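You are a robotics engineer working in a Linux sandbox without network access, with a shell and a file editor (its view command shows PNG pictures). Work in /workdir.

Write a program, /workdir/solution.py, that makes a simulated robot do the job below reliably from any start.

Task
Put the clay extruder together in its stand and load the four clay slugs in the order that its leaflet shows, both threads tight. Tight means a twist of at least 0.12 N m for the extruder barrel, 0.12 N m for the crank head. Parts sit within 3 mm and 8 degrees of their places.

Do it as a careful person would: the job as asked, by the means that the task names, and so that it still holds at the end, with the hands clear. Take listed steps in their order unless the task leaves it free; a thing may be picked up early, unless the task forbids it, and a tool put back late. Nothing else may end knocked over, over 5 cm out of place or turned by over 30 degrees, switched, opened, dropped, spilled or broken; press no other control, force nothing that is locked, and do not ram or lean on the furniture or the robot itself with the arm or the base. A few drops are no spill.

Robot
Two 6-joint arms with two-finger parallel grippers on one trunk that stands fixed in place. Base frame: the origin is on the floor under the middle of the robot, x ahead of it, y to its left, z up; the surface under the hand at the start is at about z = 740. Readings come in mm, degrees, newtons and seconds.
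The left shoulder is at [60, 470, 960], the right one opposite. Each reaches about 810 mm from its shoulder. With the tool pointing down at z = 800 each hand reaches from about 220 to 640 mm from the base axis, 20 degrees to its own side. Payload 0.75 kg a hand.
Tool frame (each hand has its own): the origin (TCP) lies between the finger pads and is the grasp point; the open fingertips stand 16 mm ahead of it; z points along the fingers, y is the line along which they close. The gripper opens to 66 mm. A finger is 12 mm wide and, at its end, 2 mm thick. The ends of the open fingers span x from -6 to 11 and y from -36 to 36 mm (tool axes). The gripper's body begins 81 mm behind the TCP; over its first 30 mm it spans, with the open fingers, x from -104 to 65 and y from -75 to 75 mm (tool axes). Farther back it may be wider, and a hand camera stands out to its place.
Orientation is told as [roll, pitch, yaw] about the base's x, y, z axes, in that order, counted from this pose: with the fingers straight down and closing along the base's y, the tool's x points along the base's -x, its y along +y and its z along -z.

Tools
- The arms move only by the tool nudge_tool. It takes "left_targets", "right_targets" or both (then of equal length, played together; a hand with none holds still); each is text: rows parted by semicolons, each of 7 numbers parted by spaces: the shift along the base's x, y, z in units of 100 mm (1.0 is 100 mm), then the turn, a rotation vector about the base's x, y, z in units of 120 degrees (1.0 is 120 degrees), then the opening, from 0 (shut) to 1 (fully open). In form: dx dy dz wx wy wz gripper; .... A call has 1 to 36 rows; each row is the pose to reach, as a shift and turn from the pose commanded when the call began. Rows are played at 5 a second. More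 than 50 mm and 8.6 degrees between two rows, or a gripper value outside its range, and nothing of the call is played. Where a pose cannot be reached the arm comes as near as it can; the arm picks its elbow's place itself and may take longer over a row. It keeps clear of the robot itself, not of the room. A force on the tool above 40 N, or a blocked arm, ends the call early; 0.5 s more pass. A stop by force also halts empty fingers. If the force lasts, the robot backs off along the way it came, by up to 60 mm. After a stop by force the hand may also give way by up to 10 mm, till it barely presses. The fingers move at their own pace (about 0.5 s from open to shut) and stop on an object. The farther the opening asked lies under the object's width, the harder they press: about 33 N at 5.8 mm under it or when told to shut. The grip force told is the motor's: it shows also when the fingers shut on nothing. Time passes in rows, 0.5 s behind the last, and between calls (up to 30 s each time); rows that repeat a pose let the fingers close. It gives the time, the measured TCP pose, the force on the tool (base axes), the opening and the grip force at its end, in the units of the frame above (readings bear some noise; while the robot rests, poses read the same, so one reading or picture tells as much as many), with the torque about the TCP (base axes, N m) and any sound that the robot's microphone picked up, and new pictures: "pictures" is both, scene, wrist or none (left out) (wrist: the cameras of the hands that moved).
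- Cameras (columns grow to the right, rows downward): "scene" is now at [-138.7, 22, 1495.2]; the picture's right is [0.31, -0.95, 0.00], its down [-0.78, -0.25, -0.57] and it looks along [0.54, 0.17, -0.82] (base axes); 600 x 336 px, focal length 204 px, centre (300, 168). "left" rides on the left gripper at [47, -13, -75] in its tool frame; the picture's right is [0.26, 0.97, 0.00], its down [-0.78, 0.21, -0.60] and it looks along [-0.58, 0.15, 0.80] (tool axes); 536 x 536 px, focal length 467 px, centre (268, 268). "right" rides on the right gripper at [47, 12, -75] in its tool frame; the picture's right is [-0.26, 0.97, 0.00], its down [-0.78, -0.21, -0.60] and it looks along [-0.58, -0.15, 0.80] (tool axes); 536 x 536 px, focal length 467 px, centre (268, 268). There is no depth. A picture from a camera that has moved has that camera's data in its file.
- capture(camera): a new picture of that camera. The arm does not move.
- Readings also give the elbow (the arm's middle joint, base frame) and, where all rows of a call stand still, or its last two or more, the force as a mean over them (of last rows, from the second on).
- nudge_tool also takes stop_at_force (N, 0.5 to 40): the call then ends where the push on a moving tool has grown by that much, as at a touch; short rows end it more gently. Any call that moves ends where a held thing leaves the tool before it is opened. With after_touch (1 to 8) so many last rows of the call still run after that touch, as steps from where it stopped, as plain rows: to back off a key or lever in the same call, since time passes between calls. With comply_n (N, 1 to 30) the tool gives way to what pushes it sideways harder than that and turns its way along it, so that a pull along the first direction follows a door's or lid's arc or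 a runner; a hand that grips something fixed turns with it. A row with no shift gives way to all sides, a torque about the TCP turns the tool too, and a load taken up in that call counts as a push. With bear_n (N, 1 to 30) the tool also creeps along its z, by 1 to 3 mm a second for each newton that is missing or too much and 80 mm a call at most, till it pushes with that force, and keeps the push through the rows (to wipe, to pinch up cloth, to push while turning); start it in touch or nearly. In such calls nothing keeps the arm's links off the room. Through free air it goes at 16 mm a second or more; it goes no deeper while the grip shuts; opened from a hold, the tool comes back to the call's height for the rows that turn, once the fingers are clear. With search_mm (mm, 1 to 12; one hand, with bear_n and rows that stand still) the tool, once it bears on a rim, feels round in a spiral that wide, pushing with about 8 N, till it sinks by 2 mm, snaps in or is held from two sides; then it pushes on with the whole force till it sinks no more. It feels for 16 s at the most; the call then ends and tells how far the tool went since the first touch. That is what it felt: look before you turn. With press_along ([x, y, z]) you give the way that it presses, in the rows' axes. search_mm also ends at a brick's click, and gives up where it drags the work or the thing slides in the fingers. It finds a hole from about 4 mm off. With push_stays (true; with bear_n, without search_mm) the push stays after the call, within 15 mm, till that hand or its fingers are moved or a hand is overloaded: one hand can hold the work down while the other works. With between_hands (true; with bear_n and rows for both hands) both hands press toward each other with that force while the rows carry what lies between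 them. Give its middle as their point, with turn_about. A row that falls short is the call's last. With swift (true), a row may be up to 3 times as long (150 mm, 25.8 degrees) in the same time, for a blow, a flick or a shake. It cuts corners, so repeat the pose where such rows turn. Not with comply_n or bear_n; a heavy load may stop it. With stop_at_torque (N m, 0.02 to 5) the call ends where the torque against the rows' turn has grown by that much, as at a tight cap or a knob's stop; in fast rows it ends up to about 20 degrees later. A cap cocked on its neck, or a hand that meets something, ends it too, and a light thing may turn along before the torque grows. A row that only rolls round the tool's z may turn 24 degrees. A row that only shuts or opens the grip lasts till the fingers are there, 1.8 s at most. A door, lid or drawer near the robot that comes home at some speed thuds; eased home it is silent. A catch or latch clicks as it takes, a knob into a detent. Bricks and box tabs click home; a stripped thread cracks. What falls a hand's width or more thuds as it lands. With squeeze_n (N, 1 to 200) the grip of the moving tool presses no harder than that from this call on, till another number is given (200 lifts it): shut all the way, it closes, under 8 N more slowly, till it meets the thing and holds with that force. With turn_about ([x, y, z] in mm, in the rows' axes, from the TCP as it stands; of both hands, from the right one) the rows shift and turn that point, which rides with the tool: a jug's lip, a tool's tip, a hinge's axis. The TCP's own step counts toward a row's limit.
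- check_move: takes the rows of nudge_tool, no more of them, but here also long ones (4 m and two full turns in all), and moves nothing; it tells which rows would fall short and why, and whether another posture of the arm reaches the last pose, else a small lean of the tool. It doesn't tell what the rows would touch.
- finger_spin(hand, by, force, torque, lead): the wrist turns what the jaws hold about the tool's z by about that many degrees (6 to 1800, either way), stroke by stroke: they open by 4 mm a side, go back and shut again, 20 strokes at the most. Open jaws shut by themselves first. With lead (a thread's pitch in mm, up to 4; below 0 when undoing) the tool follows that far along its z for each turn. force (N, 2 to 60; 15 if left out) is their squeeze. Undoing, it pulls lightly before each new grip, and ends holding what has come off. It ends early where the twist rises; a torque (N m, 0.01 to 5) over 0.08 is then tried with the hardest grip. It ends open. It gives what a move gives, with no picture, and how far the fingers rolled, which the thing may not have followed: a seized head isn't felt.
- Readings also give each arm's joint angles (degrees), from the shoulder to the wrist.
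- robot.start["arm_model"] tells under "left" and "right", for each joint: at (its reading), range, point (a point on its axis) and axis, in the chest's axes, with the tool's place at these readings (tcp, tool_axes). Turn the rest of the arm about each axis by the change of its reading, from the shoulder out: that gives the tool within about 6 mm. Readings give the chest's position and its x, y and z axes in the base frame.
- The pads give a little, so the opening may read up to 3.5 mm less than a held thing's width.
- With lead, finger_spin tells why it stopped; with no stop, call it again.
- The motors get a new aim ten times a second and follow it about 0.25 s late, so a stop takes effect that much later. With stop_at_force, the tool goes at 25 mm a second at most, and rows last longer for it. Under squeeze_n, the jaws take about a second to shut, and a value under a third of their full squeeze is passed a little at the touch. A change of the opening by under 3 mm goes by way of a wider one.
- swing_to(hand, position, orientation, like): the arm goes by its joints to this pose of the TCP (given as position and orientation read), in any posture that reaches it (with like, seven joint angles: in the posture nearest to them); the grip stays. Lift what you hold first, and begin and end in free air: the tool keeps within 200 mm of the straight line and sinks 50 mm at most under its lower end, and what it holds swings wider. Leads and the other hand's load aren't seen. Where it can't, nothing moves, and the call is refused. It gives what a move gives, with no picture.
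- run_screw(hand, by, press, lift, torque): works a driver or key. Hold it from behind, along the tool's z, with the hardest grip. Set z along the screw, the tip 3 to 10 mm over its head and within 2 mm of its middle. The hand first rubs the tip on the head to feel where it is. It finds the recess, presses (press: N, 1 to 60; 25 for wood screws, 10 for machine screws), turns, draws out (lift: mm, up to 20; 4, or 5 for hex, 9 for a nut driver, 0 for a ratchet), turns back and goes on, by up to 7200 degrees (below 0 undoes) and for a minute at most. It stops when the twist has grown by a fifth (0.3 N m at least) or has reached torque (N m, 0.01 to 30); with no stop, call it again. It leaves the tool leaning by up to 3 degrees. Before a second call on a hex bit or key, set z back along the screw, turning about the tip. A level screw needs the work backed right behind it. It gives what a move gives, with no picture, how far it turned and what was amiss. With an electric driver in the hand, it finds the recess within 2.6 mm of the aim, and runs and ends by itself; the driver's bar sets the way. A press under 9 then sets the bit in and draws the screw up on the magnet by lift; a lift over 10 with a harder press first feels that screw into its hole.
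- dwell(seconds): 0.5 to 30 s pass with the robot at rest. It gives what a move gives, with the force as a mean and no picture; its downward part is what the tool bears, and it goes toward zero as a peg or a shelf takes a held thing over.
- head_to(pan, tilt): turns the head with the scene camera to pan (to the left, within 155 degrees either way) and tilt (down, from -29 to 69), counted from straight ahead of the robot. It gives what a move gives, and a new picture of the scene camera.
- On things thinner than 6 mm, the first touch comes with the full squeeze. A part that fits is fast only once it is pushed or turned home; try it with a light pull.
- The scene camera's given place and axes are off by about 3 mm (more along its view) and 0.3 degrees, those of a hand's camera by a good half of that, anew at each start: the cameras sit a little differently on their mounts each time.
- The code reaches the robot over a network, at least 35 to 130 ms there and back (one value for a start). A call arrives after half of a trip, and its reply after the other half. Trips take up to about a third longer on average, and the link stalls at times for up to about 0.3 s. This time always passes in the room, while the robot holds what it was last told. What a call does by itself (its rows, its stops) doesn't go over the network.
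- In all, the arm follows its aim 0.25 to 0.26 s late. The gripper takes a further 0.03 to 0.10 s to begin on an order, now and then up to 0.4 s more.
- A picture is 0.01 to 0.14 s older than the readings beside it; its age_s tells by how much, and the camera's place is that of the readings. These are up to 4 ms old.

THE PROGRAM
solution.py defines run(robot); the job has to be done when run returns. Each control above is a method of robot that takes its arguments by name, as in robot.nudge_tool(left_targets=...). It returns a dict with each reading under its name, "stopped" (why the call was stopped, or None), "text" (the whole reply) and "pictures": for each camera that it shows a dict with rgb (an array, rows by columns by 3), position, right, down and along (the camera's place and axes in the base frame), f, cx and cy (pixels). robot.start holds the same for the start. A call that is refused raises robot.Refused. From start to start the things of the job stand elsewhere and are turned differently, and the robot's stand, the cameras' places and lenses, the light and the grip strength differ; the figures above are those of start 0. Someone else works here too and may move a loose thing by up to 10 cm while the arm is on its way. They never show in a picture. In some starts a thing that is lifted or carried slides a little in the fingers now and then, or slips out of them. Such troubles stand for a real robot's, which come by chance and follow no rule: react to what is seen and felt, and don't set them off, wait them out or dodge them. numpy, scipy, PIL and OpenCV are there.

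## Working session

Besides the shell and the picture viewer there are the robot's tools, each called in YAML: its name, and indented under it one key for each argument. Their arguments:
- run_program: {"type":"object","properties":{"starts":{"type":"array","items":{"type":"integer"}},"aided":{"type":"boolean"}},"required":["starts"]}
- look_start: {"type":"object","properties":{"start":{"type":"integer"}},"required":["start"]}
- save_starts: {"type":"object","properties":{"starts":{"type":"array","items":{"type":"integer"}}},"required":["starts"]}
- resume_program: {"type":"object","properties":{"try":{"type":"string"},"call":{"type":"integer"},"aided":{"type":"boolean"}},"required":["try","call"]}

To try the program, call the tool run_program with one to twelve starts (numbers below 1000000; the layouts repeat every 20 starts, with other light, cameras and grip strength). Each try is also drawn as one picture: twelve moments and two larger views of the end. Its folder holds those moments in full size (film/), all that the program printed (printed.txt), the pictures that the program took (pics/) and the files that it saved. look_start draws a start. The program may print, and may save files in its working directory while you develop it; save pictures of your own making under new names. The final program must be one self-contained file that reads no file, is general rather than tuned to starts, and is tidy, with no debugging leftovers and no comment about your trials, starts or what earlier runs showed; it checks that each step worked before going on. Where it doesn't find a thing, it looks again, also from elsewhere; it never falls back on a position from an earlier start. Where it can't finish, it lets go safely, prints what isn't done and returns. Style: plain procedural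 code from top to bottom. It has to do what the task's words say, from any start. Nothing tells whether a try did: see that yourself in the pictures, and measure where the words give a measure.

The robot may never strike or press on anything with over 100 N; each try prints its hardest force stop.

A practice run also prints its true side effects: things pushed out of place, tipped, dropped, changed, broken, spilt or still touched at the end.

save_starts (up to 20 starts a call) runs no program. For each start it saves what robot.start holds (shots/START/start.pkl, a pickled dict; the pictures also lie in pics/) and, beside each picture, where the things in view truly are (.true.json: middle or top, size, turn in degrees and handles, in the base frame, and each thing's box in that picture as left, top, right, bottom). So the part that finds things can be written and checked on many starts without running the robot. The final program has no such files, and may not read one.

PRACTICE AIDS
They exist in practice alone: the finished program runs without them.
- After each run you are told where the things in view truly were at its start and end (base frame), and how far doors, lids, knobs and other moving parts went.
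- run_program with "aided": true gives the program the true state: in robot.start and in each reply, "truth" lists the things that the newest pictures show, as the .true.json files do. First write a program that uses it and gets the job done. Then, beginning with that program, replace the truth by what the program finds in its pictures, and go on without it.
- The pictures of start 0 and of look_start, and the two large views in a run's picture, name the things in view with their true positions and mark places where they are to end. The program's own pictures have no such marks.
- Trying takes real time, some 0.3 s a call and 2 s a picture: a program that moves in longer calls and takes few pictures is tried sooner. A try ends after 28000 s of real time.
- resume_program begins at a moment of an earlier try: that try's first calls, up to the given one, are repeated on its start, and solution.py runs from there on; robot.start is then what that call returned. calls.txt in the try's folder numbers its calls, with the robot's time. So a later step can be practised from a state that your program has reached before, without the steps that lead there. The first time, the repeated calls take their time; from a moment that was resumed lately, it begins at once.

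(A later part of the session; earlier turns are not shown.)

```bash
cd /workdir; mkdir -p dev view; cat > dev/table.py <<'E'
import json,glob,pickle
for s in range(20):
    th={}
    for c in ['scene','left','right']:
        for t in json.load(open(f'shots/{s}/pics/000_{c}.true.json'))['things']:
            th[t['name']]=t
    st=pickle.load(open(f'shots/{s}/start.pkl','rb'))
    print('---',s,st['left_position'],st['right_position'],st['head pan, tilt'],st['chest position'],st['pictures']['scene']['position'],st['pictures']['scene']['f'],st['pictures']['left']['f'],st['pictures']['right']['f'], st['arm_model']['left']['point'][1])
    for n,t in sorted(th.items()):
        if any(k in n for k in ['extruder','slug','die','crank']):
            print('   ',n,t['centre'],t.get('size'),t.get('yaw'),t.get('foot_top_z'))
    print('    others:',[(n,t['centre'][:2]) for n,t in th.items() if not any(k in n for k in ['extruder','slug','die','crank'])])
E
python3 dev/table.py
```

```text
--- 0 [320.7, 150.4, 1045.5] [333.3, -119.1, 982.6] [17.8, 55.4] [-0.1, -0.1, 960.2] [-138.7   22.  1495.2] 204.3 467.4 467.4 [60.0, 470.0, 0.0]
    black clay slug [413.0, 156.0, 747.0] [19.0, 19.0, 15.0] -100.0 [740.0, 755.0]
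    crank head [485.0, 137.0, 779.0] [34.0, 74.0, 79.0] 54.0 [740.0, 819.0]
    die disc [497.0, -235.0, 757.0] [25.0, 25.0, 4.0] -88.0 [755.0, 759.0]
    die rest [497.0, -235.0, 747.0] [50.0, 40.0, 15.0] -88.0 [740.0, 755.0]
    extruder barrel [552.0, -161.0, 783.0] [28.0, 28.0, 85.0] -97.0 [740.0, 825.0]
    extruder leaflet [696.0, 1.0, 873.0] [420.0, 193.0, 265.0] -93.0 [740.0, 1005.0]
    extruder nozzle [539.0, 13.0, 749.0] [37.0, 32.0, 18.0] 169.0 [740.0, 758.0]
    extruder stand [425.0, -15.0, 765.0] [150.0, 110.0, 51.0] -90.0 [740.0, 791.0]
    purple clay slug [379.0, -153.0, 747.0] [19.0, 19.0, 15.0] -7.0 [740.0, 755.0]
    white clay slug [370.0, 121.0, 747.0] [19.0, 19.0, 15.0] -46.0 [740.0, 755.0]
    others: [('label', [393.0, 323.0]), ('oval teal stone', [365.0, -335.0]), ('label stand', [395.0, 323.0]), ('small daisy stone', [330.0, -382.0]), ('purple teardrop stone', [398.0, -384.0]), ('pink mailer right inner wall', [343.0, 413.0])]
--- 1 [316.1, 159.2, 1072.4] [271.9, -101.4, 1078.6] [-6.7, 46.8] [0.1, 0.0, 959.9] [-127.7   -9.3 1506.5] 201.1 467.4 467.4 [60.0, 470.0, 0.0]
    black clay slug [310.0, -76.0, 747.0] [19.0, 19.0, 15.0] 73.0 [740.0, 755.0]
    crank head [513.0, 129.0, 779.0] [34.0, 74.0, 79.0] 106.0 [740.0, 819.0]
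    die disc [482.0, -169.0, 757.0] [25.0, 25.0, 4.0] -98.0 [755.0, 759.0]
    die rest [482.0, -169.0, 747.0] [50.0, 40.0, 15.0] -98.0 [740.0, 755.0]
    extruder barrel [254.0, 104.0, 783.0] [28.0, 28.0, 85.0] 131.0 [740.0, 825.0]
    extruder nozzle [527.0, -43.0, 749.0] [37.0, 32.0, 18.0] 36.0 [740.0, 758.0]
    extruder stand [425.0, -15.0, 765.0] [150.0, 110.0, 51.0] -90.0 [740.0, 791.0]
    pink clay slug [538.0, 204.0, 747.0] [19.0, 19.0, 15.0] -50.0 [740.0, 755.0]
    purple clay slug [343.0, -152.0, 747.0] [19.0, 19.0, 15.0] -107.0 [740.0, 755.0]
    white clay slug [411.0, 117.0, 747.0] [19.0, 19.0, 15.0] 113.0 [740.0, 755.0]
    others: [('brass piston', [310.0, 95.0]), ('label', [393.0, 323.0]), ('label stand', [395.0, 323.0]), ('pink mailer right inner wall', [343.0, 413.0]), ('oval teal stone', [365.0, -335.0]), ('pink mailer right wall top', [343.0, 444.0])]
--- 2 [447.9, 349.4, 1005.5] [353.5, -0.0, 954.5] [-10.0, 53.4] [-0.0, 0.0, 960.1] [-134.4  -12.7 1497.7] 273.0 467.4 467.4 [60.0, 470.0, 0.0]
    black clay slug [385.0, 292.0, 747.0] [19.0, 19.0, 15.0] 3.0 [740.0, 755.0]
    crank head [350.0, 110.0, 779.0] [34.0, 74.0, 79.0] -121.0 [740.0, 819.0]
    die disc [573.0, -113.0, 757.0] [25.0, 25.0, 4.0] -110.0 [755.0, 759.0]
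    die rest [573.0, -113.0, 747.0] [50.0, 40.0, 15.0] -110.0 [740.0, 755.0]
    extruder barrel [351.0, -195.0, 783.0] [28.0, 28.0, 85.0] 142.0 [740.0, 825.0]
    extruder nozzle [534.0, 231.0, 749.0] [37.0, 32.0, 18.0] -48.0 [740.0, 758.0]
    extruder stand [475.0, 85.0, 765.0] [150.0, 110.0, 51.0] -90.0 [740.0, 791.0]
    pink clay slug [302.0, 240.0, 747.0] [19.0, 19.0, 15.0] -122.0 [740.0, 755.0]
    purple clay slug [424.0, 252.0, 747.0] [19.0, 19.0, 15.0] -28.0 [740.0, 755.0]
    white clay slug [453.0, 204.0, 747.0] [19.0, 19.0, 15.0] -113.0 [740.0, 755.0]
    others: [('brass piston', [413.0, -71.0]), ('label', [443.0, 423.0]), ('label stand', [445.0, 423.0]), ('pink mailer right inner wall', [393.0, 513.0]), ('pink mailer right wall top', [393.0, 544.0]), ('small daisy stone', [380.0, -282.0])]
--- 3 [375.2, 185.3, 1010.2] [336.6, -109.6, 1002.6] [-9.5, 43.9] [-0.0, -0.0, 960.1] [-126.   -13.6 1510.7] 230.6 467.4 467.4 [60.0, 470.0, 0.0]
    crank head [456.0, 142.0, 779.0] [34.0, 74.0, 79.0] 147.0 [740.0, 819.0]
    die disc [402.0, -212.0, 757.0] [25.0, 25.0, 4.0] -95.0 [755.0, 759.0]
    die rest [402.0, -212.0, 747.0] [50.0, 40.0, 15.0] -95.0 [740.0, 755.0]
    extruder barrel [384.0, 6.0, 783.0] [28.0, 28.0, 85.0] -38.0 [740.0, 825.0]
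    extruder nozzle [605.0, -53.0, 749.0] [37.0, 32.0, 18.0] 104.0 [740.0, 758.0]
    extruder stand [475.0, -15.0, 765.0] [150.0, 110.0, 51.0] -90.0 [740.0, 791.0]
    white clay slug [615.0, 21.0, 747.0] [19.0, 19.0, 15.0] -88.0 [740.0, 755.0]
    others: [('brass piston', [526.0, 121.0]), ('label', [443.0, 323.0]), ('label stand', [445.0, 323.0]), ('pink mailer right inner wall', [393.0, 413.0]), ('oval teal stone', [415.0, -335.0]), ('pink mailer right wall top', [393.0, 444.0]), ('small daisy stone', [380.0, -382.0]), ('pink mailer right outer wall', [393.0, 475.0]), ('purple teardrop stone', [448.0, -384.0])]
--- 4 [476.5, 336.8, 989.7] [283.5, -61.9, 1066.0] [22.8, 53.4] [-0.0, 0.1, 959.9] [-139.    28.5 1497.7] 278.5 467.4 467.4 [60.0, 470.0, 0.0]
    black clay slug [353.0, 189.0, 747.0] [19.0, 19.0, 15.0] 164.0 [740.0, 755.0]
    crank head [459.0, 239.0, 779.0] [34.0, 74.0, 79.0] 157.0 [740.0, 819.0]
    die disc [474.0, -81.0, 757.0] [25.0, 25.0, 4.0] -87.0 [755.0, 759.0]
    extruder barrel [298.0, 55.0, 783.0] [28.0, 28.0, 85.0] -143.0 [740.0, 825.0]
    extruder nozzle [289.0, -39.0, 749.0] [37.0, 32.0, 18.0] -137.0 [740.0, 758.0]
    extruder stand [425.0, 85.0, 765.0] [150.0, 110.0, 51.0] -90.0 [740.0, 791.0]
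    pink clay slug [543.0, 40.0, 747.0] [19.0, 19.0, 15.0] -46.0 [740.0, 755.0]
    purple clay slug [276.0, 276.0, 747.0] [19.0, 19.0, 15.0] 175.0 [740.0, 755.0]
    white clay slug [248.0, 113.0, 747.0] [19.0, 19.0, 15.0] -48.0 [740.0, 755.0]
    others: [('brass piston', [403.0, -155.0]), ('label', [393.0, 423.0]), ('label stand', [395.0, 423.0]), ('pink mailer right inner wall', [343.0, 513.0]), ('pink mailer right back ear', [421.0, 584.0]), ('pink mailer right lid wing', [503.0, 591.0]), ('pink mailer right outer wall', [343.0, 575.0])]
--- 5 [332.1, 123.7, 1010.5] [262.5, -121.7, 1079.3] [-9.7, 52.8] [0.1, 0.1, 960.1] [-133.8  -12.5 1498.4] 237.9 467.4 467.4 [60.0, 470.0, 0.0]
    black clay slug [333.0, 157.0, 747.0] [19.0, 19.0, 15.0] -120.0 [740.0, 755.0]
    crank head [498.0, -181.0, 779.0] [34.0, 74.0, 79.0] 146.0 [740.0, 819.0]
    die disc [336.0, -91.0, 757.0] [25.0, 25.0, 4.0] -115.0 [755.0, 759.0]
    die rest [336.0, -91.0, 747.0] [50.0, 40.0, 15.0] -115.0 [740.0, 755.0]
    extruder barrel [238.0, 74.0, 783.0] [28.0, 28.0, 85.0] 2.0 [740.0, 825.0]
    extruder nozzle [531.0, 5.0, 749.0] [37.0, 32.0, 18.0] 164.0 [740.0, 758.0]
    extruder stand [425.0, 35.0, 765.0] [150.0, 110.0, 51.0] -90.0 [740.0, 791.0]
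    pink clay slug [320.0, 2.0, 747.0] [19.0, 19.0, 15.0] -125.0 [740.0, 755.0]
    purple clay slug [490.0, 170.0, 747.0] [19.0, 19.0, 15.0] 75.0 [740.0, 755.0]
    white clay slug [405.0, -122.0, 747.0] [19.0, 19.0, 15.0] 29.0 [740.0, 755.0]
    others: [('brass piston', [518.0, 70.0]), ('label', [393.0, 373.0]), ('label stand', [395.0, 373.0]), ('oval teal stone', [365.0, -285.0]), ('small daisy stone', [330.0, -332.0]), ('round yellow stone', [430.0, -285.0])]
--- 6 [270.1, 106.3, 1074.7] [301.4, -186.4, 1081.0] [-2.2, 53.7] [-0.0, -0.2, 960.2] [-133.6   -2.8 1497.2] 250.5 467.4 467.4 [60.0, 470.0, 0.0]
    black clay slug [383.0, -14.0, 747.0] [19.0, 19.0, 15.0] -7.0 [740.0, 755.0]
    crank head [440.0, 178.0, 779.0] [34.0, 74.0, 79.0] 131.0 [740.0, 819.0]
    die disc [490.0, -130.0, 757.0] [25.0, 25.0, 4.0] -59.0 [755.0, 759.0]
    die rest [490.0, -130.0, 747.0] [50.0, 40.0, 15.0] -59.0 [740.0, 755.0]
    extruder barrel [515.0, 191.0, 783.0] [28.0, 28.0, 85.0] 13.0 [740.0, 825.0]
    extruder nozzle [442.0, -216.0, 749.0] [37.0, 32.0, 18.0] 96.0 [740.0, 758.0]
    extruder stand [475.0, 35.0, 765.0] [150.0, 110.0, 51.0] -90.0 [740.0, 791.0]
    pink clay slug [554.0, -85.0, 747.0] [19.0, 19.0, 15.0] 173.0 [740.0, 755.0]
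    purple clay slug [368.0, 71.0, 747.0] [19.0, 19.0, 15.0] -134.0 [740.0, 755.0]
    white clay slug [333.0, 12.0, 747.0] [19.0, 19.0, 15.0] 99.0 [740.0, 755.0]
    others: [('brass piston', [423.0, -124.0]), ('oval teal stone', [415.0, -285.0]), ('small daisy stone', [380.0, -332.0]), ('round yellow stone', [480.0, -285.0]), ('purple teardrop stone', [448.0, -334.0]), ('label', [443.0, 373.0])]
--- 7 [323.4, 266.1, 1061.7] [353.2, 19.2, 954.4] [18.7, 61.0] [0.0, 0.1, 960.1] [-144.9   21.1 1488.4] 269.1 467.4 467.4 [60.0, 470.0, 0.0]
    black clay slug [559.0, 335.0, 747.0] [19.0, 19.0, 15.0] 52.0 [740.0, 755.0]
    crank head [516.0, 269.0, 779.0] [34.0, 74.0, 79.0] -70.0 [740.0, 819.0]
    die disc [392.0, -37.0, 757.0] [25.0, 25.0, 4.0] -73.0 [755.0, 759.0]
    die rest [392.0, -37.0, 747.0] [50.0, 40.0, 15.0] -73.0 [740.0, 755.0]
    extruder barrel [489.0, -67.0, 783.0] [28.0, 28.0, 85.0] -6.0 [740.0, 825.0]
    extruder nozzle [298.0, 185.0, 749.0] [37.0, 32.0, 18.0] -57.0 [740.0, 758.0]
    extruder stand [425.0, 135.0, 765.0] [150.0, 110.0, 51.0] -90.0 [740.0, 791.0]
    pink clay slug [453.0, 19.0, 747.0] [19.0, 19.0, 15.0] 71.0 [740.0, 755.0]
    purple clay slug [444.0, 245.0, 747.0] [19.0, 19.0, 15.0] 59.0 [740.0, 755.0]
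    white clay slug [278.0, 128.0, 747.0] [19.0, 19.0, 15.0] 168.0 [740.0, 755.0]
    others: [('brass piston', [248.0, 49.0]), ('oval teal stone', [365.0, -185.0]), ('round yellow stone', [430.0, -185.0]), ('small daisy stone', [330.0, -232.0]), ('purple teardrop stone', [398.0, -234.0]), ('label', [393.0, 473.0])]
--- 8 [339.7, 101.4, 1024.3] [344.1, -238.6, 1037.8] [-1.7, 53.6] [0.0, -0.1, 960.0] [-133.4   -2.1 1497.4] 261.7 467.4 467.4 [60.0, 470.0, 0.0]
    black clay slug [226.0, 144.0, 747.0] [19.0, 19.0, 15.0] 120.0 [740.0, 755.0]
    crank head [425.0, 119.0, 779.0] [34.0, 74.0, 79.0] 128.0 [740.0, 819.0]
    die disc [448.0, -144.0, 757.0] [25.0, 25.0, 4.0] -111.0 [755.0, 759.0]
    die rest [448.0, -144.0, 747.0] [50.0, 40.0, 15.0] -111.0 [740.0, 755.0]
    extruder barrel [318.0, 116.0, 783.0] [28.0, 28.0, 85.0] -175.0 [740.0, 825.0]
    extruder nozzle [449.0, -240.0, 749.0] [37.0, 32.0, 18.0] 160.0 [740.0, 758.0]
    extruder stand [375.0, -15.0, 765.0] [150.0, 110.0, 51.0] -90.0 [740.0, 791.0]
    pink clay slug [238.0, 15.0, 747.0] [19.0, 19.0, 15.0] -72.0 [740.0, 755.0]
    purple clay slug [374.0, -124.0, 747.0] [19.0, 19.0, 15.0] -153.0 [740.0, 755.0]
    others: [('brass piston', [318.0, -143.0]), ('oval teal stone', [315.0, -335.0]), ('round yellow stone', [380.0, -335.0]), ('label', [343.0, 323.0]), ('purple teardrop stone', [348.0, -384.0]), ('small daisy stone', [280.0, -382.0]), ('square pink stone', [415.0, -382.0])]
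--- 9 [366.8, 389.5, 1036.4] [289.8, -10.4, 1039.4] [13.1, 60.6] [0.1, -0.0, 960.0] [-142.8   15.  1488.8] 258.9 467.4 467.4 [60.0, 470.0, 0.0]
    crank head [421.0, 242.0, 779.0] [34.0, 74.0, 79.0] -178.0 [740.0, 819.0]
    die disc [540.0, -14.0, 757.0] [25.0, 25.0, 4.0] -74.0 [755.0, 759.0]
    extruder barrel [341.0, -25.0, 783.0] [28.0, 28.0, 85.0] 152.0 [740.0, 825.0]
    extruder nozzle [538.0, 118.0, 749.0] [37.0, 32.0, 18.0] 51.0 [740.0, 758.0]
    extruder stand [425.0, 85.0, 765.0] [150.0, 110.0, 51.0] -90.0 [740.0, 791.0]
    pink clay slug [262.0, 217.0, 747.0] [19.0, 19.0, 15.0] -123.0 [740.0, 755.0]
    white clay slug [268.0, 174.0, 747.0] [19.0, 19.0, 15.0] -45.0 [740.0, 755.0]
    others: [('brass piston', [336.0, 30.0]), ('label', [393.0, 423.0]), ('label stand', [395.0, 423.0]), ('pink mailer right inner wall', [343.0, 513.0]), ('pink mailer right wall top', [343.0, 544.0]), ('pink mailer right outer wall', [343.0, 575.0]), ('pink mailer right back ear', [421.0, 584.0]), ('pink mailer right front ear', [265.0, 584.0]), ('pink mailer right lid wing', [503.0, 591.0])]
--- 10 [369.5, 262.4, 1023.8] [280.9, -71.3, 1064.4] [-11.5, 45.3] [0.2, 0.1, 960.1] [-127.5  -16.2 1508.7] 240.4 467.4 467.4 [60.0, 470.0, 0.0]
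    black clay slug [332.0, 82.0, 747.0] [19.0, 19.0, 15.0] 91.0 [740.0, 755.0]
    crank head [523.0, 206.0, 779.0] [34.0, 74.0, 79.0] 106.0 [740.0, 819.0]
    die disc [350.0, -107.0, 757.0] [25.0, 25.0, 4.0] -104.0 [755.0, 759.0]
    die rest [350.0, -107.0, 747.0] [50.0, 40.0, 15.0] -104.0 [740.0, 755.0]
    extruder barrel [449.0, 207.0, 783.0] [28.0, 28.0, 85.0] -9.0 [740.0, 825.0]
    extruder nozzle [531.0, 7.0, 749.0] [37.0, 32.0, 18.0] 32.0 [740.0, 758.0]
    extruder stand [425.0, 85.0, 765.0] [150.0, 110.0, 51.0] -90.0 [740.0, 791.0]
    pink clay slug [368.0, 300.0, 747.0] [19.0, 19.0, 15.0] -1.0 [740.0, 755.0]
    purple clay slug [299.0, 141.0, 747.0] [19.0, 19.0, 15.0] 99.0 [740.0, 755.0]
    others: [('brass piston', [360.0, -188.0]), ('label', [393.0, 423.0]), ('label stand', [395.0, 423.0]), ('oval teal stone', [365.0, -235.0]), ('pink mailer right inner wall', [343.0, 513.0]), ('small daisy stone', [330.0, -282.0]), ('round yellow stone', [430.0, -235.0])]
--- 11 [278.7, 79.4, 1061.2] [373.2, -188.8, 1017.2] [9.4, 64.0] [-0.1, -0.1, 960.1] [-145.8   10.1 1485.1] 240.0 467.4 467.4 [60.0, 470.0, 0.0]
    crank head [489.0, 43.0, 779.0] [34.0, 74.0, 79.0] -140.0 [740.0, 819.0]
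    die disc [311.0, -198.0, 757.0] [25.0, 25.0, 4.0] -105.0 [755.0, 759.0]
    die rest [311.0, -198.0, 747.0] [50.0, 40.0, 15.0] -105.0 [740.0, 755.0]
    extruder barrel [417.0, 118.0, 783.0] [28.0, 28.0, 85.0] -132.0 [740.0, 825.0]
    extruder leaflet [666.0, -114.0, 873.0] [420.0, 193.0, 265.0] -96.0 [740.0, 1005.0]
    extruder nozzle [492.0, -127.0, 749.0] [37.0, 32.0, 18.0] -9.0 [740.0, 758.0]
    extruder stand [375.0, -65.0, 765.0] [150.0, 110.0, 51.0] -90.0 [740.0, 791.0]
    pink clay slug [298.0, 93.0, 747.0] [19.0, 19.0, 15.0] 103.0 [740.0, 755.0]
    purple clay slug [279.0, 29.0, 747.0] [19.0, 19.0, 15.0] 128.0 [740.0, 755.0]
    others: [('brass piston', [490.0, -177.0]), ('label', [343.0, 273.0]), ('round yellow stone', [380.0, -385.0]), ('oval teal stone', [315.0, -385.0]), ('label stand', [345.0, 273.0]), ('purple teardrop stone', [348.0, -434.0]), ('square pink stone', [415.0, -432.0])]
--- 12 [402.4, 282.0, 988.3] [337.8, -107.0, 1031.4] [4.2, 62.3] [0.0, -0.2, 960.0] [-143.2    4.7 1487. ] 206.9 467.4 467.4 [60.0, 470.0, 0.0]
    crank head [377.0, 257.0, 779.0] [34.0, 74.0, 79.0] -127.0 [740.0, 819.0]
    die rest [274.0, -54.0, 747.0] [50.0, 40.0, 15.0] -81.0 [740.0, 755.0]
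    extruder barrel [464.0, -3.0, 783.0] [28.0, 28.0, 85.0] 84.0 [740.0, 825.0]
    extruder leaflet [619.0, 68.0, 873.0] [420.0, 193.0, 265.0] -90.0 [740.0, 1005.0]
    extruder nozzle [445.0, -150.0, 749.0] [37.0, 32.0, 18.0] 69.0 [740.0, 758.0]
    extruder stand [375.0, 85.0, 765.0] [150.0, 110.0, 51.0] -90.0 [740.0, 791.0]
    pink clay slug [359.0, -28.0, 747.0] [19.0, 19.0, 15.0] -175.0 [740.0, 755.0]
    others: [('brass piston', [455.0, -61.0]), ('label', [343.0, 423.0]), ('label stand', [345.0, 423.0]), ('oval teal stone', [315.0, -235.0]), ('round yellow stone', [380.0, -235.0]), ('purple teardrop stone', [348.0, -284.0]), ('small daisy stone', [280.0, -282.0]), ('square pink stone', [415.0, -282.0]), ('pink mailer right inner wall', [293.0, 513.0])]
--- 13 [262.3, 123.8, 1072.9] [389.8, -149.6, 957.6] [-16.6, 63.2] [0.0, -0.1, 959.9] [-146.7  -18.  1485.9] 237.5 467.4 467.4 [60.0, 470.0, 0.0]
    black clay slug [512.0, 293.0, 747.0] [19.0, 19.0, 15.0] 91.0 [740.0, 755.0]
    crank head [422.0, 223.0, 779.0] [34.0, 74.0, 79.0] 54.0 [740.0, 819.0]
    die disc [299.0, -44.0, 757.0] [25.0, 25.0, 4.0] -88.0 [755.0, 759.0]
    die rest [299.0, -44.0, 747.0] [50.0, 40.0, 15.0] -88.0 [740.0, 755.0]
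    extruder barrel [533.0, -19.0, 783.0] [28.0, 28.0, 85.0] -161.0 [740.0, 825.0]
    extruder nozzle [333.0, -184.0, 749.0] [37.0, 32.0, 18.0] 97.0 [740.0, 758.0]
    extruder stand [425.0, 85.0, 765.0] [150.0, 110.0, 51.0] -90.0 [740.0, 791.0]
    pink clay slug [399.0, -101.0, 747.0] [19.0, 19.0, 15.0] -71.0 [740.0, 755.0]
    purple clay slug [536.0, 43.0, 747.0] [19.0, 19.0, 15.0] -170.0 [740.0, 755.0]
    white clay slug [539.0, 174.0, 747.0] [19.0, 19.0, 15.0] 44.0 [740.0, 755.0]
    others: [('brass piston', [475.0, -29.0]), ('oval teal stone', [365.0, -235.0]), ('round yellow stone', [430.0, -235.0]), ('purple teardrop stone', [398.0, -284.0]), ('small daisy stone', [330.0, -282.0]), ('square pink stone', [465.0, -282.0])]
--- 14 [278.8, 79.6, 1059.4] [315.2, -162.2, 1051.8] [-4.7, 44.8] [0.0, -0.0, 959.9] [-125.8   -6.6 1509.4] 228.0 467.4 467.4 [60.0, 470.0, 0.0]
    black clay slug [450.0, 129.0, 747.0] [19.0, 19.0, 15.0] 43.0 [740.0, 755.0]
    crank head [314.0, 55.0, 779.0] [34.0, 74.0, 79.0] 13.0 [740.0, 819.0]
    die disc [381.0, -200.0, 757.0] [25.0, 25.0, 4.0] -91.0 [755.0, 759.0]
    die rest [381.0, -200.0, 747.0] [50.0, 40.0, 15.0] -91.0 [740.0, 755.0]
    extruder barrel [307.0, -176.0, 783.0] [28.0, 28.0, 85.0] -143.0 [740.0, 825.0]
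    extruder nozzle [460.0, -272.0, 749.0] [37.0, 32.0, 18.0] 77.0 [740.0, 758.0]
    extruder stand [425.0, -15.0, 765.0] [150.0, 110.0, 51.0] -90.0 [740.0, 791.0]
    pink clay slug [320.0, -34.0, 747.0] [19.0, 19.0, 15.0] 164.0 [740.0, 755.0]
    purple clay slug [410.0, 134.0, 747.0] [19.0, 19.0, 15.0] -170.0 [740.0, 755.0]
    others: [('brass piston', [548.0, -89.0]), ('oval teal stone', [365.0, -335.0]), ('round yellow stone', [430.0, -335.0]), ('label', [393.0, 323.0]), ('small daisy stone', [330.0, -382.0]), ('purple teardrop stone', [398.0, -384.0]), ('label stand', [395.0, 323.0])]
--- 15 [275.3, 91.7, 1074.2] [325.4, -138.8, 1006.5] [-13.7, 55.5] [0.1, -0.1, 959.9] [-137.5  -16.9 1495. ] 238.5 467.4 467.4 [60.0, 470.0, 0.0]
    black clay slug [548.0, -34.0, 747.0] [19.0, 19.0, 15.0] -89.0 [740.0, 755.0]
    crank head [439.0, 62.0, 779.0] [34.0, 74.0, 79.0] -17.0 [740.0, 819.0]
    die rest [425.0, -325.0, 747.0] [50.0, 40.0, 15.0] -115.0 [740.0, 755.0]
    extruder barrel [552.0, -388.0, 783.0] [28.0, 28.0, 85.0] -164.0 [740.0, 825.0]
    extruder leaflet [722.0, -113.0, 873.0] [420.0, 193.0, 265.0] -105.0 [740.0, 1005.0]
    extruder nozzle [273.0, 90.0, 749.0] [37.0, 32.0, 18.0] 95.0 [740.0, 758.0]
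    extruder stand [425.0, -115.0, 765.0] [150.0, 110.0, 51.0] -90.0 [740.0, 791.0]
    purple clay slug [519.0, -133.0, 747.0] [19.0, 19.0, 15.0] 172.0 [740.0, 755.0]
    white clay slug [447.0, -5.0, 747.0] [19.0, 19.0, 15.0] 166.0 [740.0, 755.0]
    others: [('brass piston', [369.0, 78.0]), ('label', [393.0, 223.0]), ('label stand', [395.0, 223.0]), ('pink mailer right inner wall', [343.0, 313.0]), ('pink mailer right wall top', [343.0, 344.0]), ('small daisy stone', [330.0, -482.0]), ('pink mailer right outer wall', [343.0, 375.0])]
--- 16 [377.0, 181.5, 979.2] [284.9, -55.8, 1083.9] [0.0, 60.4] [-0.0, -0.0, 960.2] [-140.9   -0.  1489. ] 203.3 467.4 467.4 [60.0, 470.0, 0.0]
    black clay slug [580.0, 99.0, 747.0] [19.0, 19.0, 15.0] -19.0 [740.0, 755.0]
    crank head [369.0, 326.0, 779.0] [34.0, 74.0, 79.0] -57.0 [740.0, 819.0]
    die disc [519.0, -127.0, 757.0] [25.0, 25.0, 4.0] -109.0 [755.0, 759.0]
    die rest [519.0, -127.0, 747.0] [50.0, 40.0, 15.0] -109.0 [740.0, 755.0]
    extruder barrel [371.0, 21.0, 783.0] [28.0, 28.0, 85.0] 95.0 [740.0, 825.0]
    extruder leaflet [736.0, 31.0, 873.0] [420.0, 193.0, 265.0] -93.0 [740.0, 1005.0]
    extruder nozzle [572.0, -33.0, 749.0] [37.0, 32.0, 18.0] -39.0 [740.0, 758.0]
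    extruder stand [475.0, 85.0, 765.0] [150.0, 110.0, 51.0] -90.0 [740.0, 791.0]
    pink clay slug [337.0, 83.0, 747.0] [19.0, 19.0, 15.0] 157.0 [740.0, 755.0]
    purple clay slug [577.0, 53.0, 747.0] [19.0, 19.0, 15.0] 28.0 [740.0, 755.0]
    others: [('brass piston', [364.0, -148.0]), ('label', [443.0, 423.0]), ('label stand', [445.0, 423.0]), ('oval teal stone', [415.0, -235.0]), ('pink mailer right inner wall', [393.0, 513.0]), ('small daisy stone', [380.0, -282.0])]
--- 17 [375.0, 184.9, 1010.0] [279.0, -79.3, 1065.7] [-17.6, 47.2] [-0.0, 0.1, 960.0] [-131.2  -24.  1506. ] 200.4 467.4 467.4 [60.0, 470.0, 0.0]
    black clay slug [460.0, 117.0, 747.0] [19.0, 19.0, 15.0] -64.0 [740.0, 755.0]
    crank head [415.0, 123.0, 779.0] [34.0, 74.0, 79.0] -1.0 [740.0, 819.0]
    die disc [380.0, -232.0, 757.0] [25.0, 25.0, 4.0] -109.0 [755.0, 759.0]
    die rest [380.0, -232.0, 747.0] [50.0, 40.0, 15.0] -109.0 [740.0, 755.0]
    extruder barrel [528.0, -93.0, 783.0] [28.0, 28.0, 85.0] 1.0 [740.0, 825.0]
    extruder nozzle [284.0, -110.0, 749.0] [37.0, 32.0, 18.0] 69.0 [740.0, 758.0]
    extruder stand [425.0, -15.0, 765.0] [150.0, 110.0, 51.0] -90.0 [740.0, 791.0]
    pink clay slug [334.0, 46.0, 747.0] [19.0, 19.0, 15.0] -67.0 [740.0, 755.0]
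    purple clay slug [519.0, -51.0, 747.0] [19.0, 19.0, 15.0] 174.0 [740.0, 755.0]
    white clay slug [478.0, 200.0, 747.0] [19.0, 19.0, 15.0] -57.0 [740.0, 755.0]
    others: [('label', [393.0, 323.0]), ('label stand', [395.0, 323.0]), ('pink mailer right inner wall', [343.0, 413.0]), ('pink mailer right wall top', [343.0, 444.0]), ('pink mailer right outer wall', [343.0, 475.0]), ('pink mailer right back ear', [421.0, 484.0])]
--- 18 [339.9, 98.7, 1029.2] [324.5, -142.0, 1059.9] [-11.3, 56.8] [0.0, -0.0, 960.1] [-138.2  -13.7 1493.4] 216.0 467.4 467.4 [60.0, 470.0, 0.0]
    black clay slug [499.0, 194.0, 747.0] [19.0, 19.0, 15.0] -72.0 [740.0, 755.0]
    crank head [555.0, 225.0, 779.0] [34.0, 74.0, 79.0] 19.0 [740.0, 819.0]
    die disc [606.0, -36.0, 757.0] [25.0, 25.0, 4.0] -101.0 [755.0, 759.0]
    die rest [606.0, -36.0, 747.0] [50.0, 40.0, 15.0] -101.0 [740.0, 755.0]
    extruder barrel [395.0, -236.0, 783.0] [28.0, 28.0, 85.0] 67.0 [740.0, 825.0]
    extruder nozzle [549.0, -183.0, 749.0] [37.0, 32.0, 18.0] -124.0 [740.0, 758.0]
    extruder stand [475.0, 35.0, 765.0] [150.0, 110.0, 51.0] -90.0 [740.0, 791.0]
    purple clay slug [370.0, -64.0, 747.0] [19.0, 19.0, 15.0] 85.0 [740.0, 755.0]
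    white clay slug [408.0, 191.0, 747.0] [19.0, 19.0, 15.0] 56.0 [740.0, 755.0]
    others: [('brass piston', [361.0, -126.0]), ('oval teal stone', [415.0, -285.0]), ('label', [443.0, 373.0]), ('small daisy stone', [380.0, -332.0]), ('round yellow stone', [480.0, -285.0]), ('label stand', [445.0, 373.0]), ('square pink stone', [515.0, -332.0])]
--- 19 [378.2, 318.6, 995.1] [290.0, 2.3, 1037.3] [-4.2, 46.1] [-0.0, 0.2, 960.1] [-126.8   -5.8 1507.4] 256.5 467.4 467.4 [60.0, 470.0, 0.0]
    black clay slug [412.0, 207.0, 747.0] [19.0, 19.0, 15.0] -100.0 [740.0, 755.0]
    crank head [413.0, 312.0, 779.0] [34.0, 74.0, 79.0] 146.0 [740.0, 819.0]
    die disc [434.0, -112.0, 757.0] [25.0, 25.0, 4.0] -77.0 [755.0, 759.0]
    die rest [434.0, -112.0, 747.0] [50.0, 40.0, 15.0] -77.0 [740.0, 755.0]
    extruder barrel [349.0, -110.0, 783.0] [28.0, 28.0, 85.0] -124.0 [740.0, 825.0]
    extruder nozzle [520.0, -43.0, 749.0] [37.0, 32.0, 18.0] -85.0 [740.0, 758.0]
    extruder stand [425.0, 85.0, 765.0] [150.0, 110.0, 51.0] -90.0 [740.0, 791.0]
    purple clay slug [334.0, 310.0, 747.0] [19.0, 19.0, 15.0] 129.0 [740.0, 755.0]
    white clay slug [263.0, -100.0, 747.0] [19.0, 19.0, 15.0] -15.0 [740.0, 755.0]
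    others: [('brass piston', [405.0, -34.0]), ('label', [393.0, 423.0]), ('label stand', [395.0, 423.0]), ('pink mailer right inner wall', [343.0, 513.0]), ('pink mailer right wall top', [343.0, 544.0]), ('pink mailer right outer wall', [343.0, 575.0]), ('pink mailer right back ear', [421.0, 584.0])]
```

```bash
cd /workdir; python3 -c "
from PIL import Image
ims=[Image.open(f'shots/{s}/pics/000_scene.png') for s in range(20)]
for k in range(2):
    W=Image.new('RGB',(1800,336*4))
    for i,im in enumerate(ims[k*10:k*10+10]): W.paste(im,((i%3)*600,(i//3)*336))
    W.save(f'view/scenes{k}.png')
"
```

```text
(no output)
```

View /workdir/view/scenes0.png

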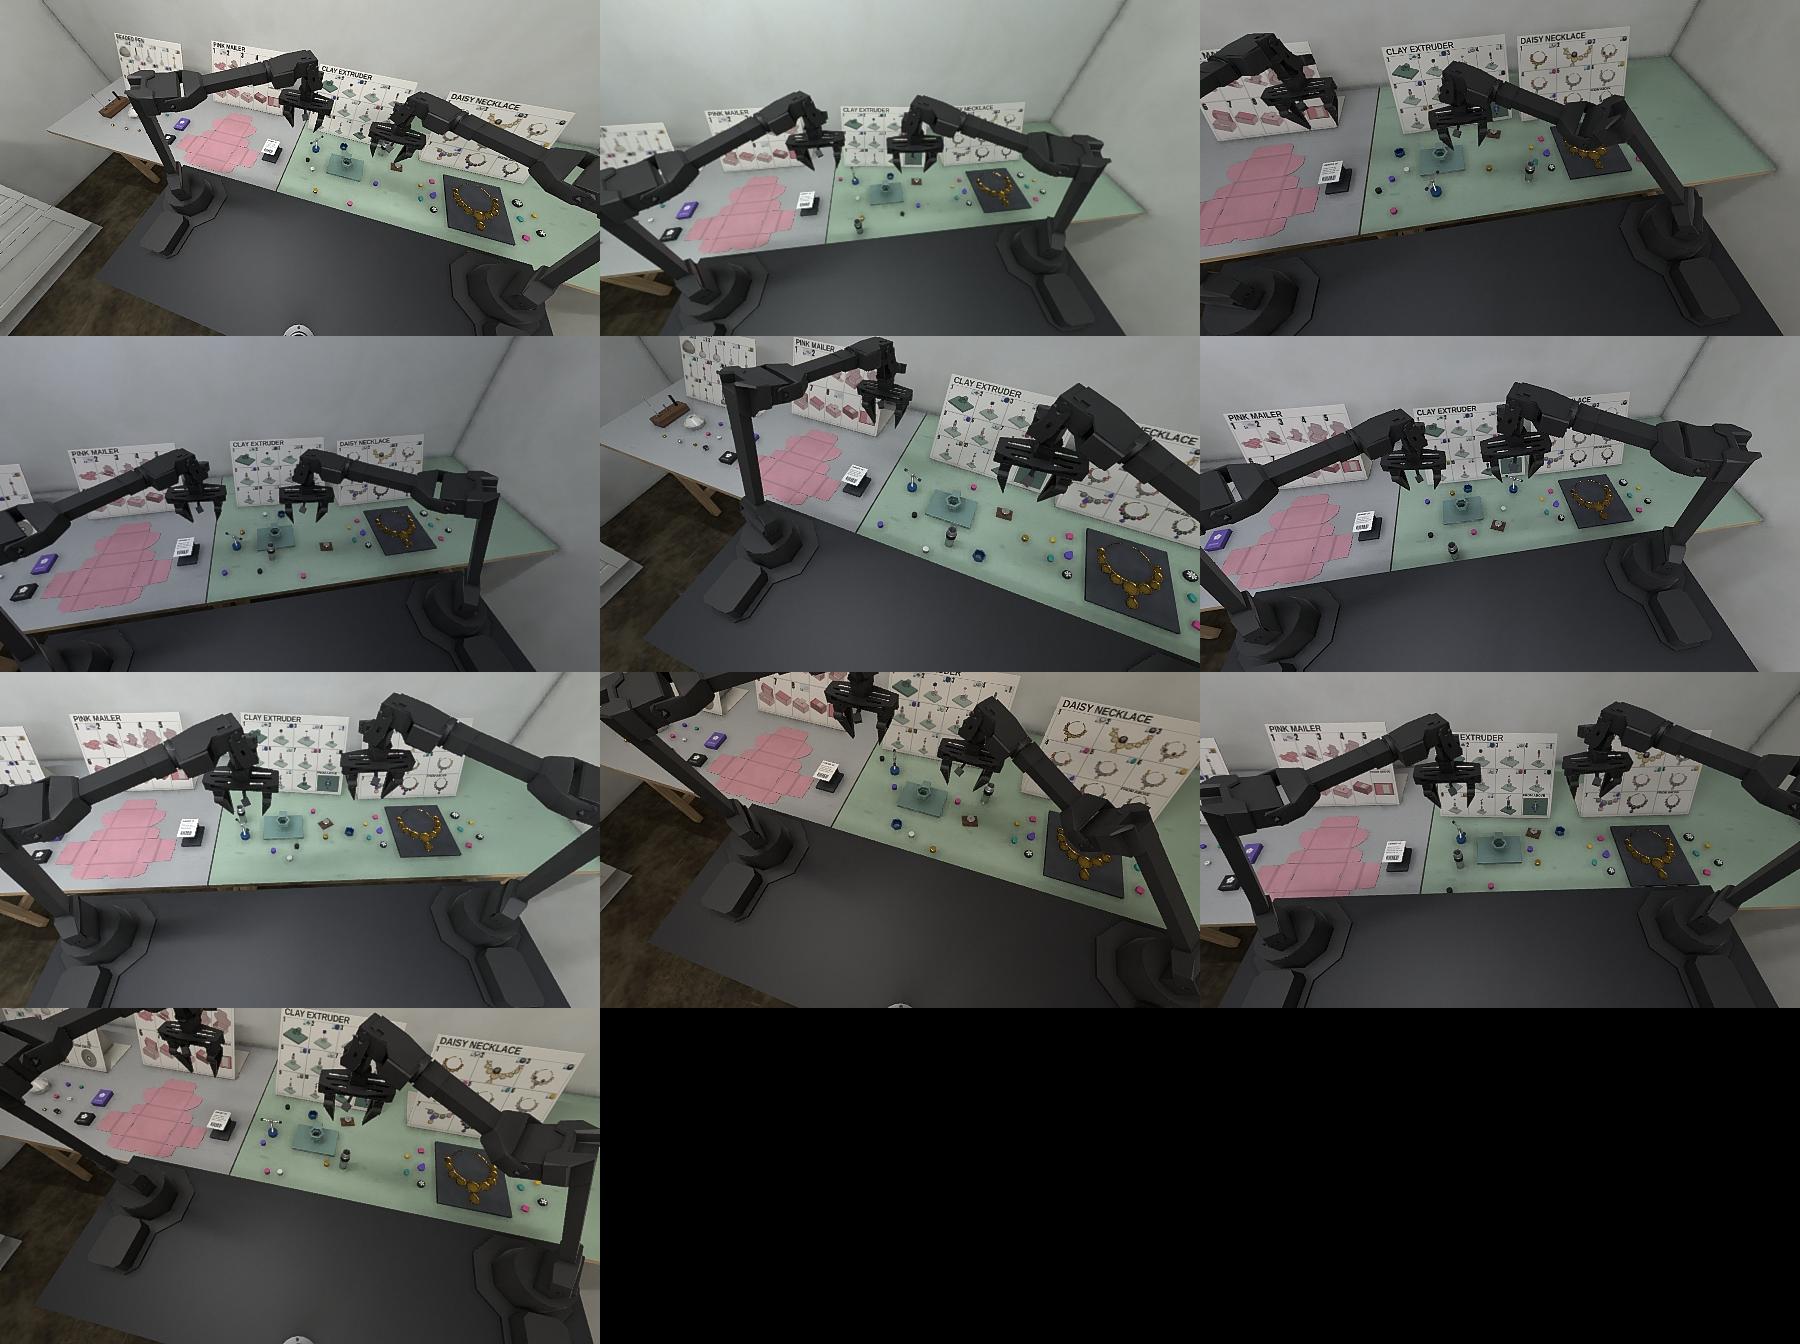

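look_start:
  start: 1

```text
clock: 0.0
left_position: [316.1, 159.2, 1072.4]
left_orientation: [0.5, 0.5, 0.0]
left_force: [-0.4, -0.4, 0.7]
left_torque: [-0.03, -0.01, 0.01]
left_opening: 66.0
left_grasp_force: 0.1
left_joint angles: [50.4, 9.1, 0.0, 76.0, 0.1, 95.6, 50.4]
left_elbow: [127.3, 387.0, 1249.2]
right_position: [271.9, -101.4, 1078.6]
right_orientation: [-0.5, 0.3, 0.0]
right_force: [-0.4, 0.2, -0.8]
right_torque: [0.01, 0.01, -0.03]
right_opening: 66.0
right_grasp_force: 0.1
right_joint angles: [60.1, 14.0, 0.0, 68.1, 0.0, 98.6, 60.0]
right_elbow: [126.8, -356.8, 1236.7]
chest position: [0.1, 0.0, 959.9]
chest axes: [[1.0, 0.0, 0.0], [0.0, 1.0, 0.0], [0.0, 0.0, 1.0]]
head pan, tilt: [-6.7, 46.8]
pictures: runs/002_start1/pics/000_scene.png, runs/002_start1/pics/000_right.png, runs/002_start1/pics/000_left.png
```

```bash
cd /workdir; python3 -c "
from PIL import Image
for k,ss in enumerate([(1,2,3),(4,5,6)]):
    W=Image.new('RGB',(536*3,536*2))
    for i,s in enumerate(ss):
        for j,c in enumerate(['left','right']):
            W.paste(Image.open(f'shots/{s}/pics/000_{c}.png').rotate(180),(i*536,j*536))
    W.save(f'view/wr{k}.png')
"
```

```text
(no output)
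```

View /workdir/view/wr0.png

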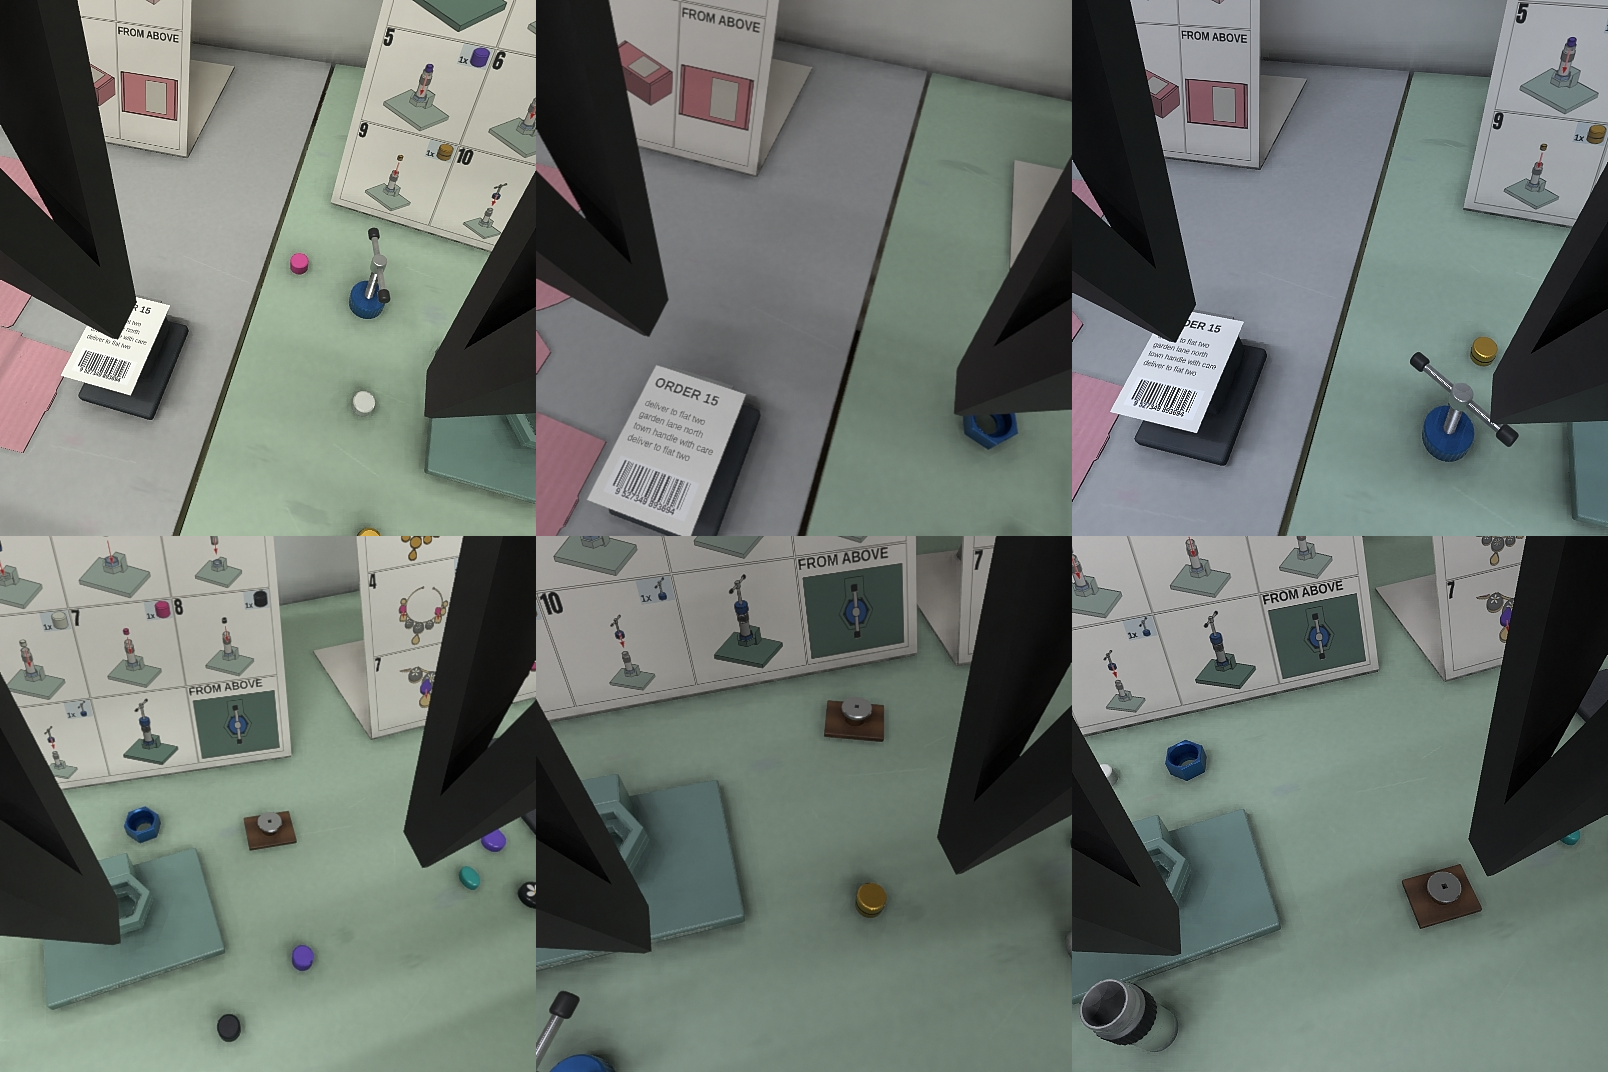

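```bash
cd /workdir; python3 -c "
from PIL import Image
W=Image.new('RGB',(400*5,4*2*130))
for s in range(20):
    for j,c in enumerate(['left','right']):
        W.paste(Image.open(f'shots/{s}/pics/000_{c}.png').rotate(180).crop((0,0,536,174)).resize((400,130),Image.LANCZOS),((s%5)*400,(s//5)*260+j*130))
W.save(f'view/tmp.png')
"
```

```text
(no output)
```

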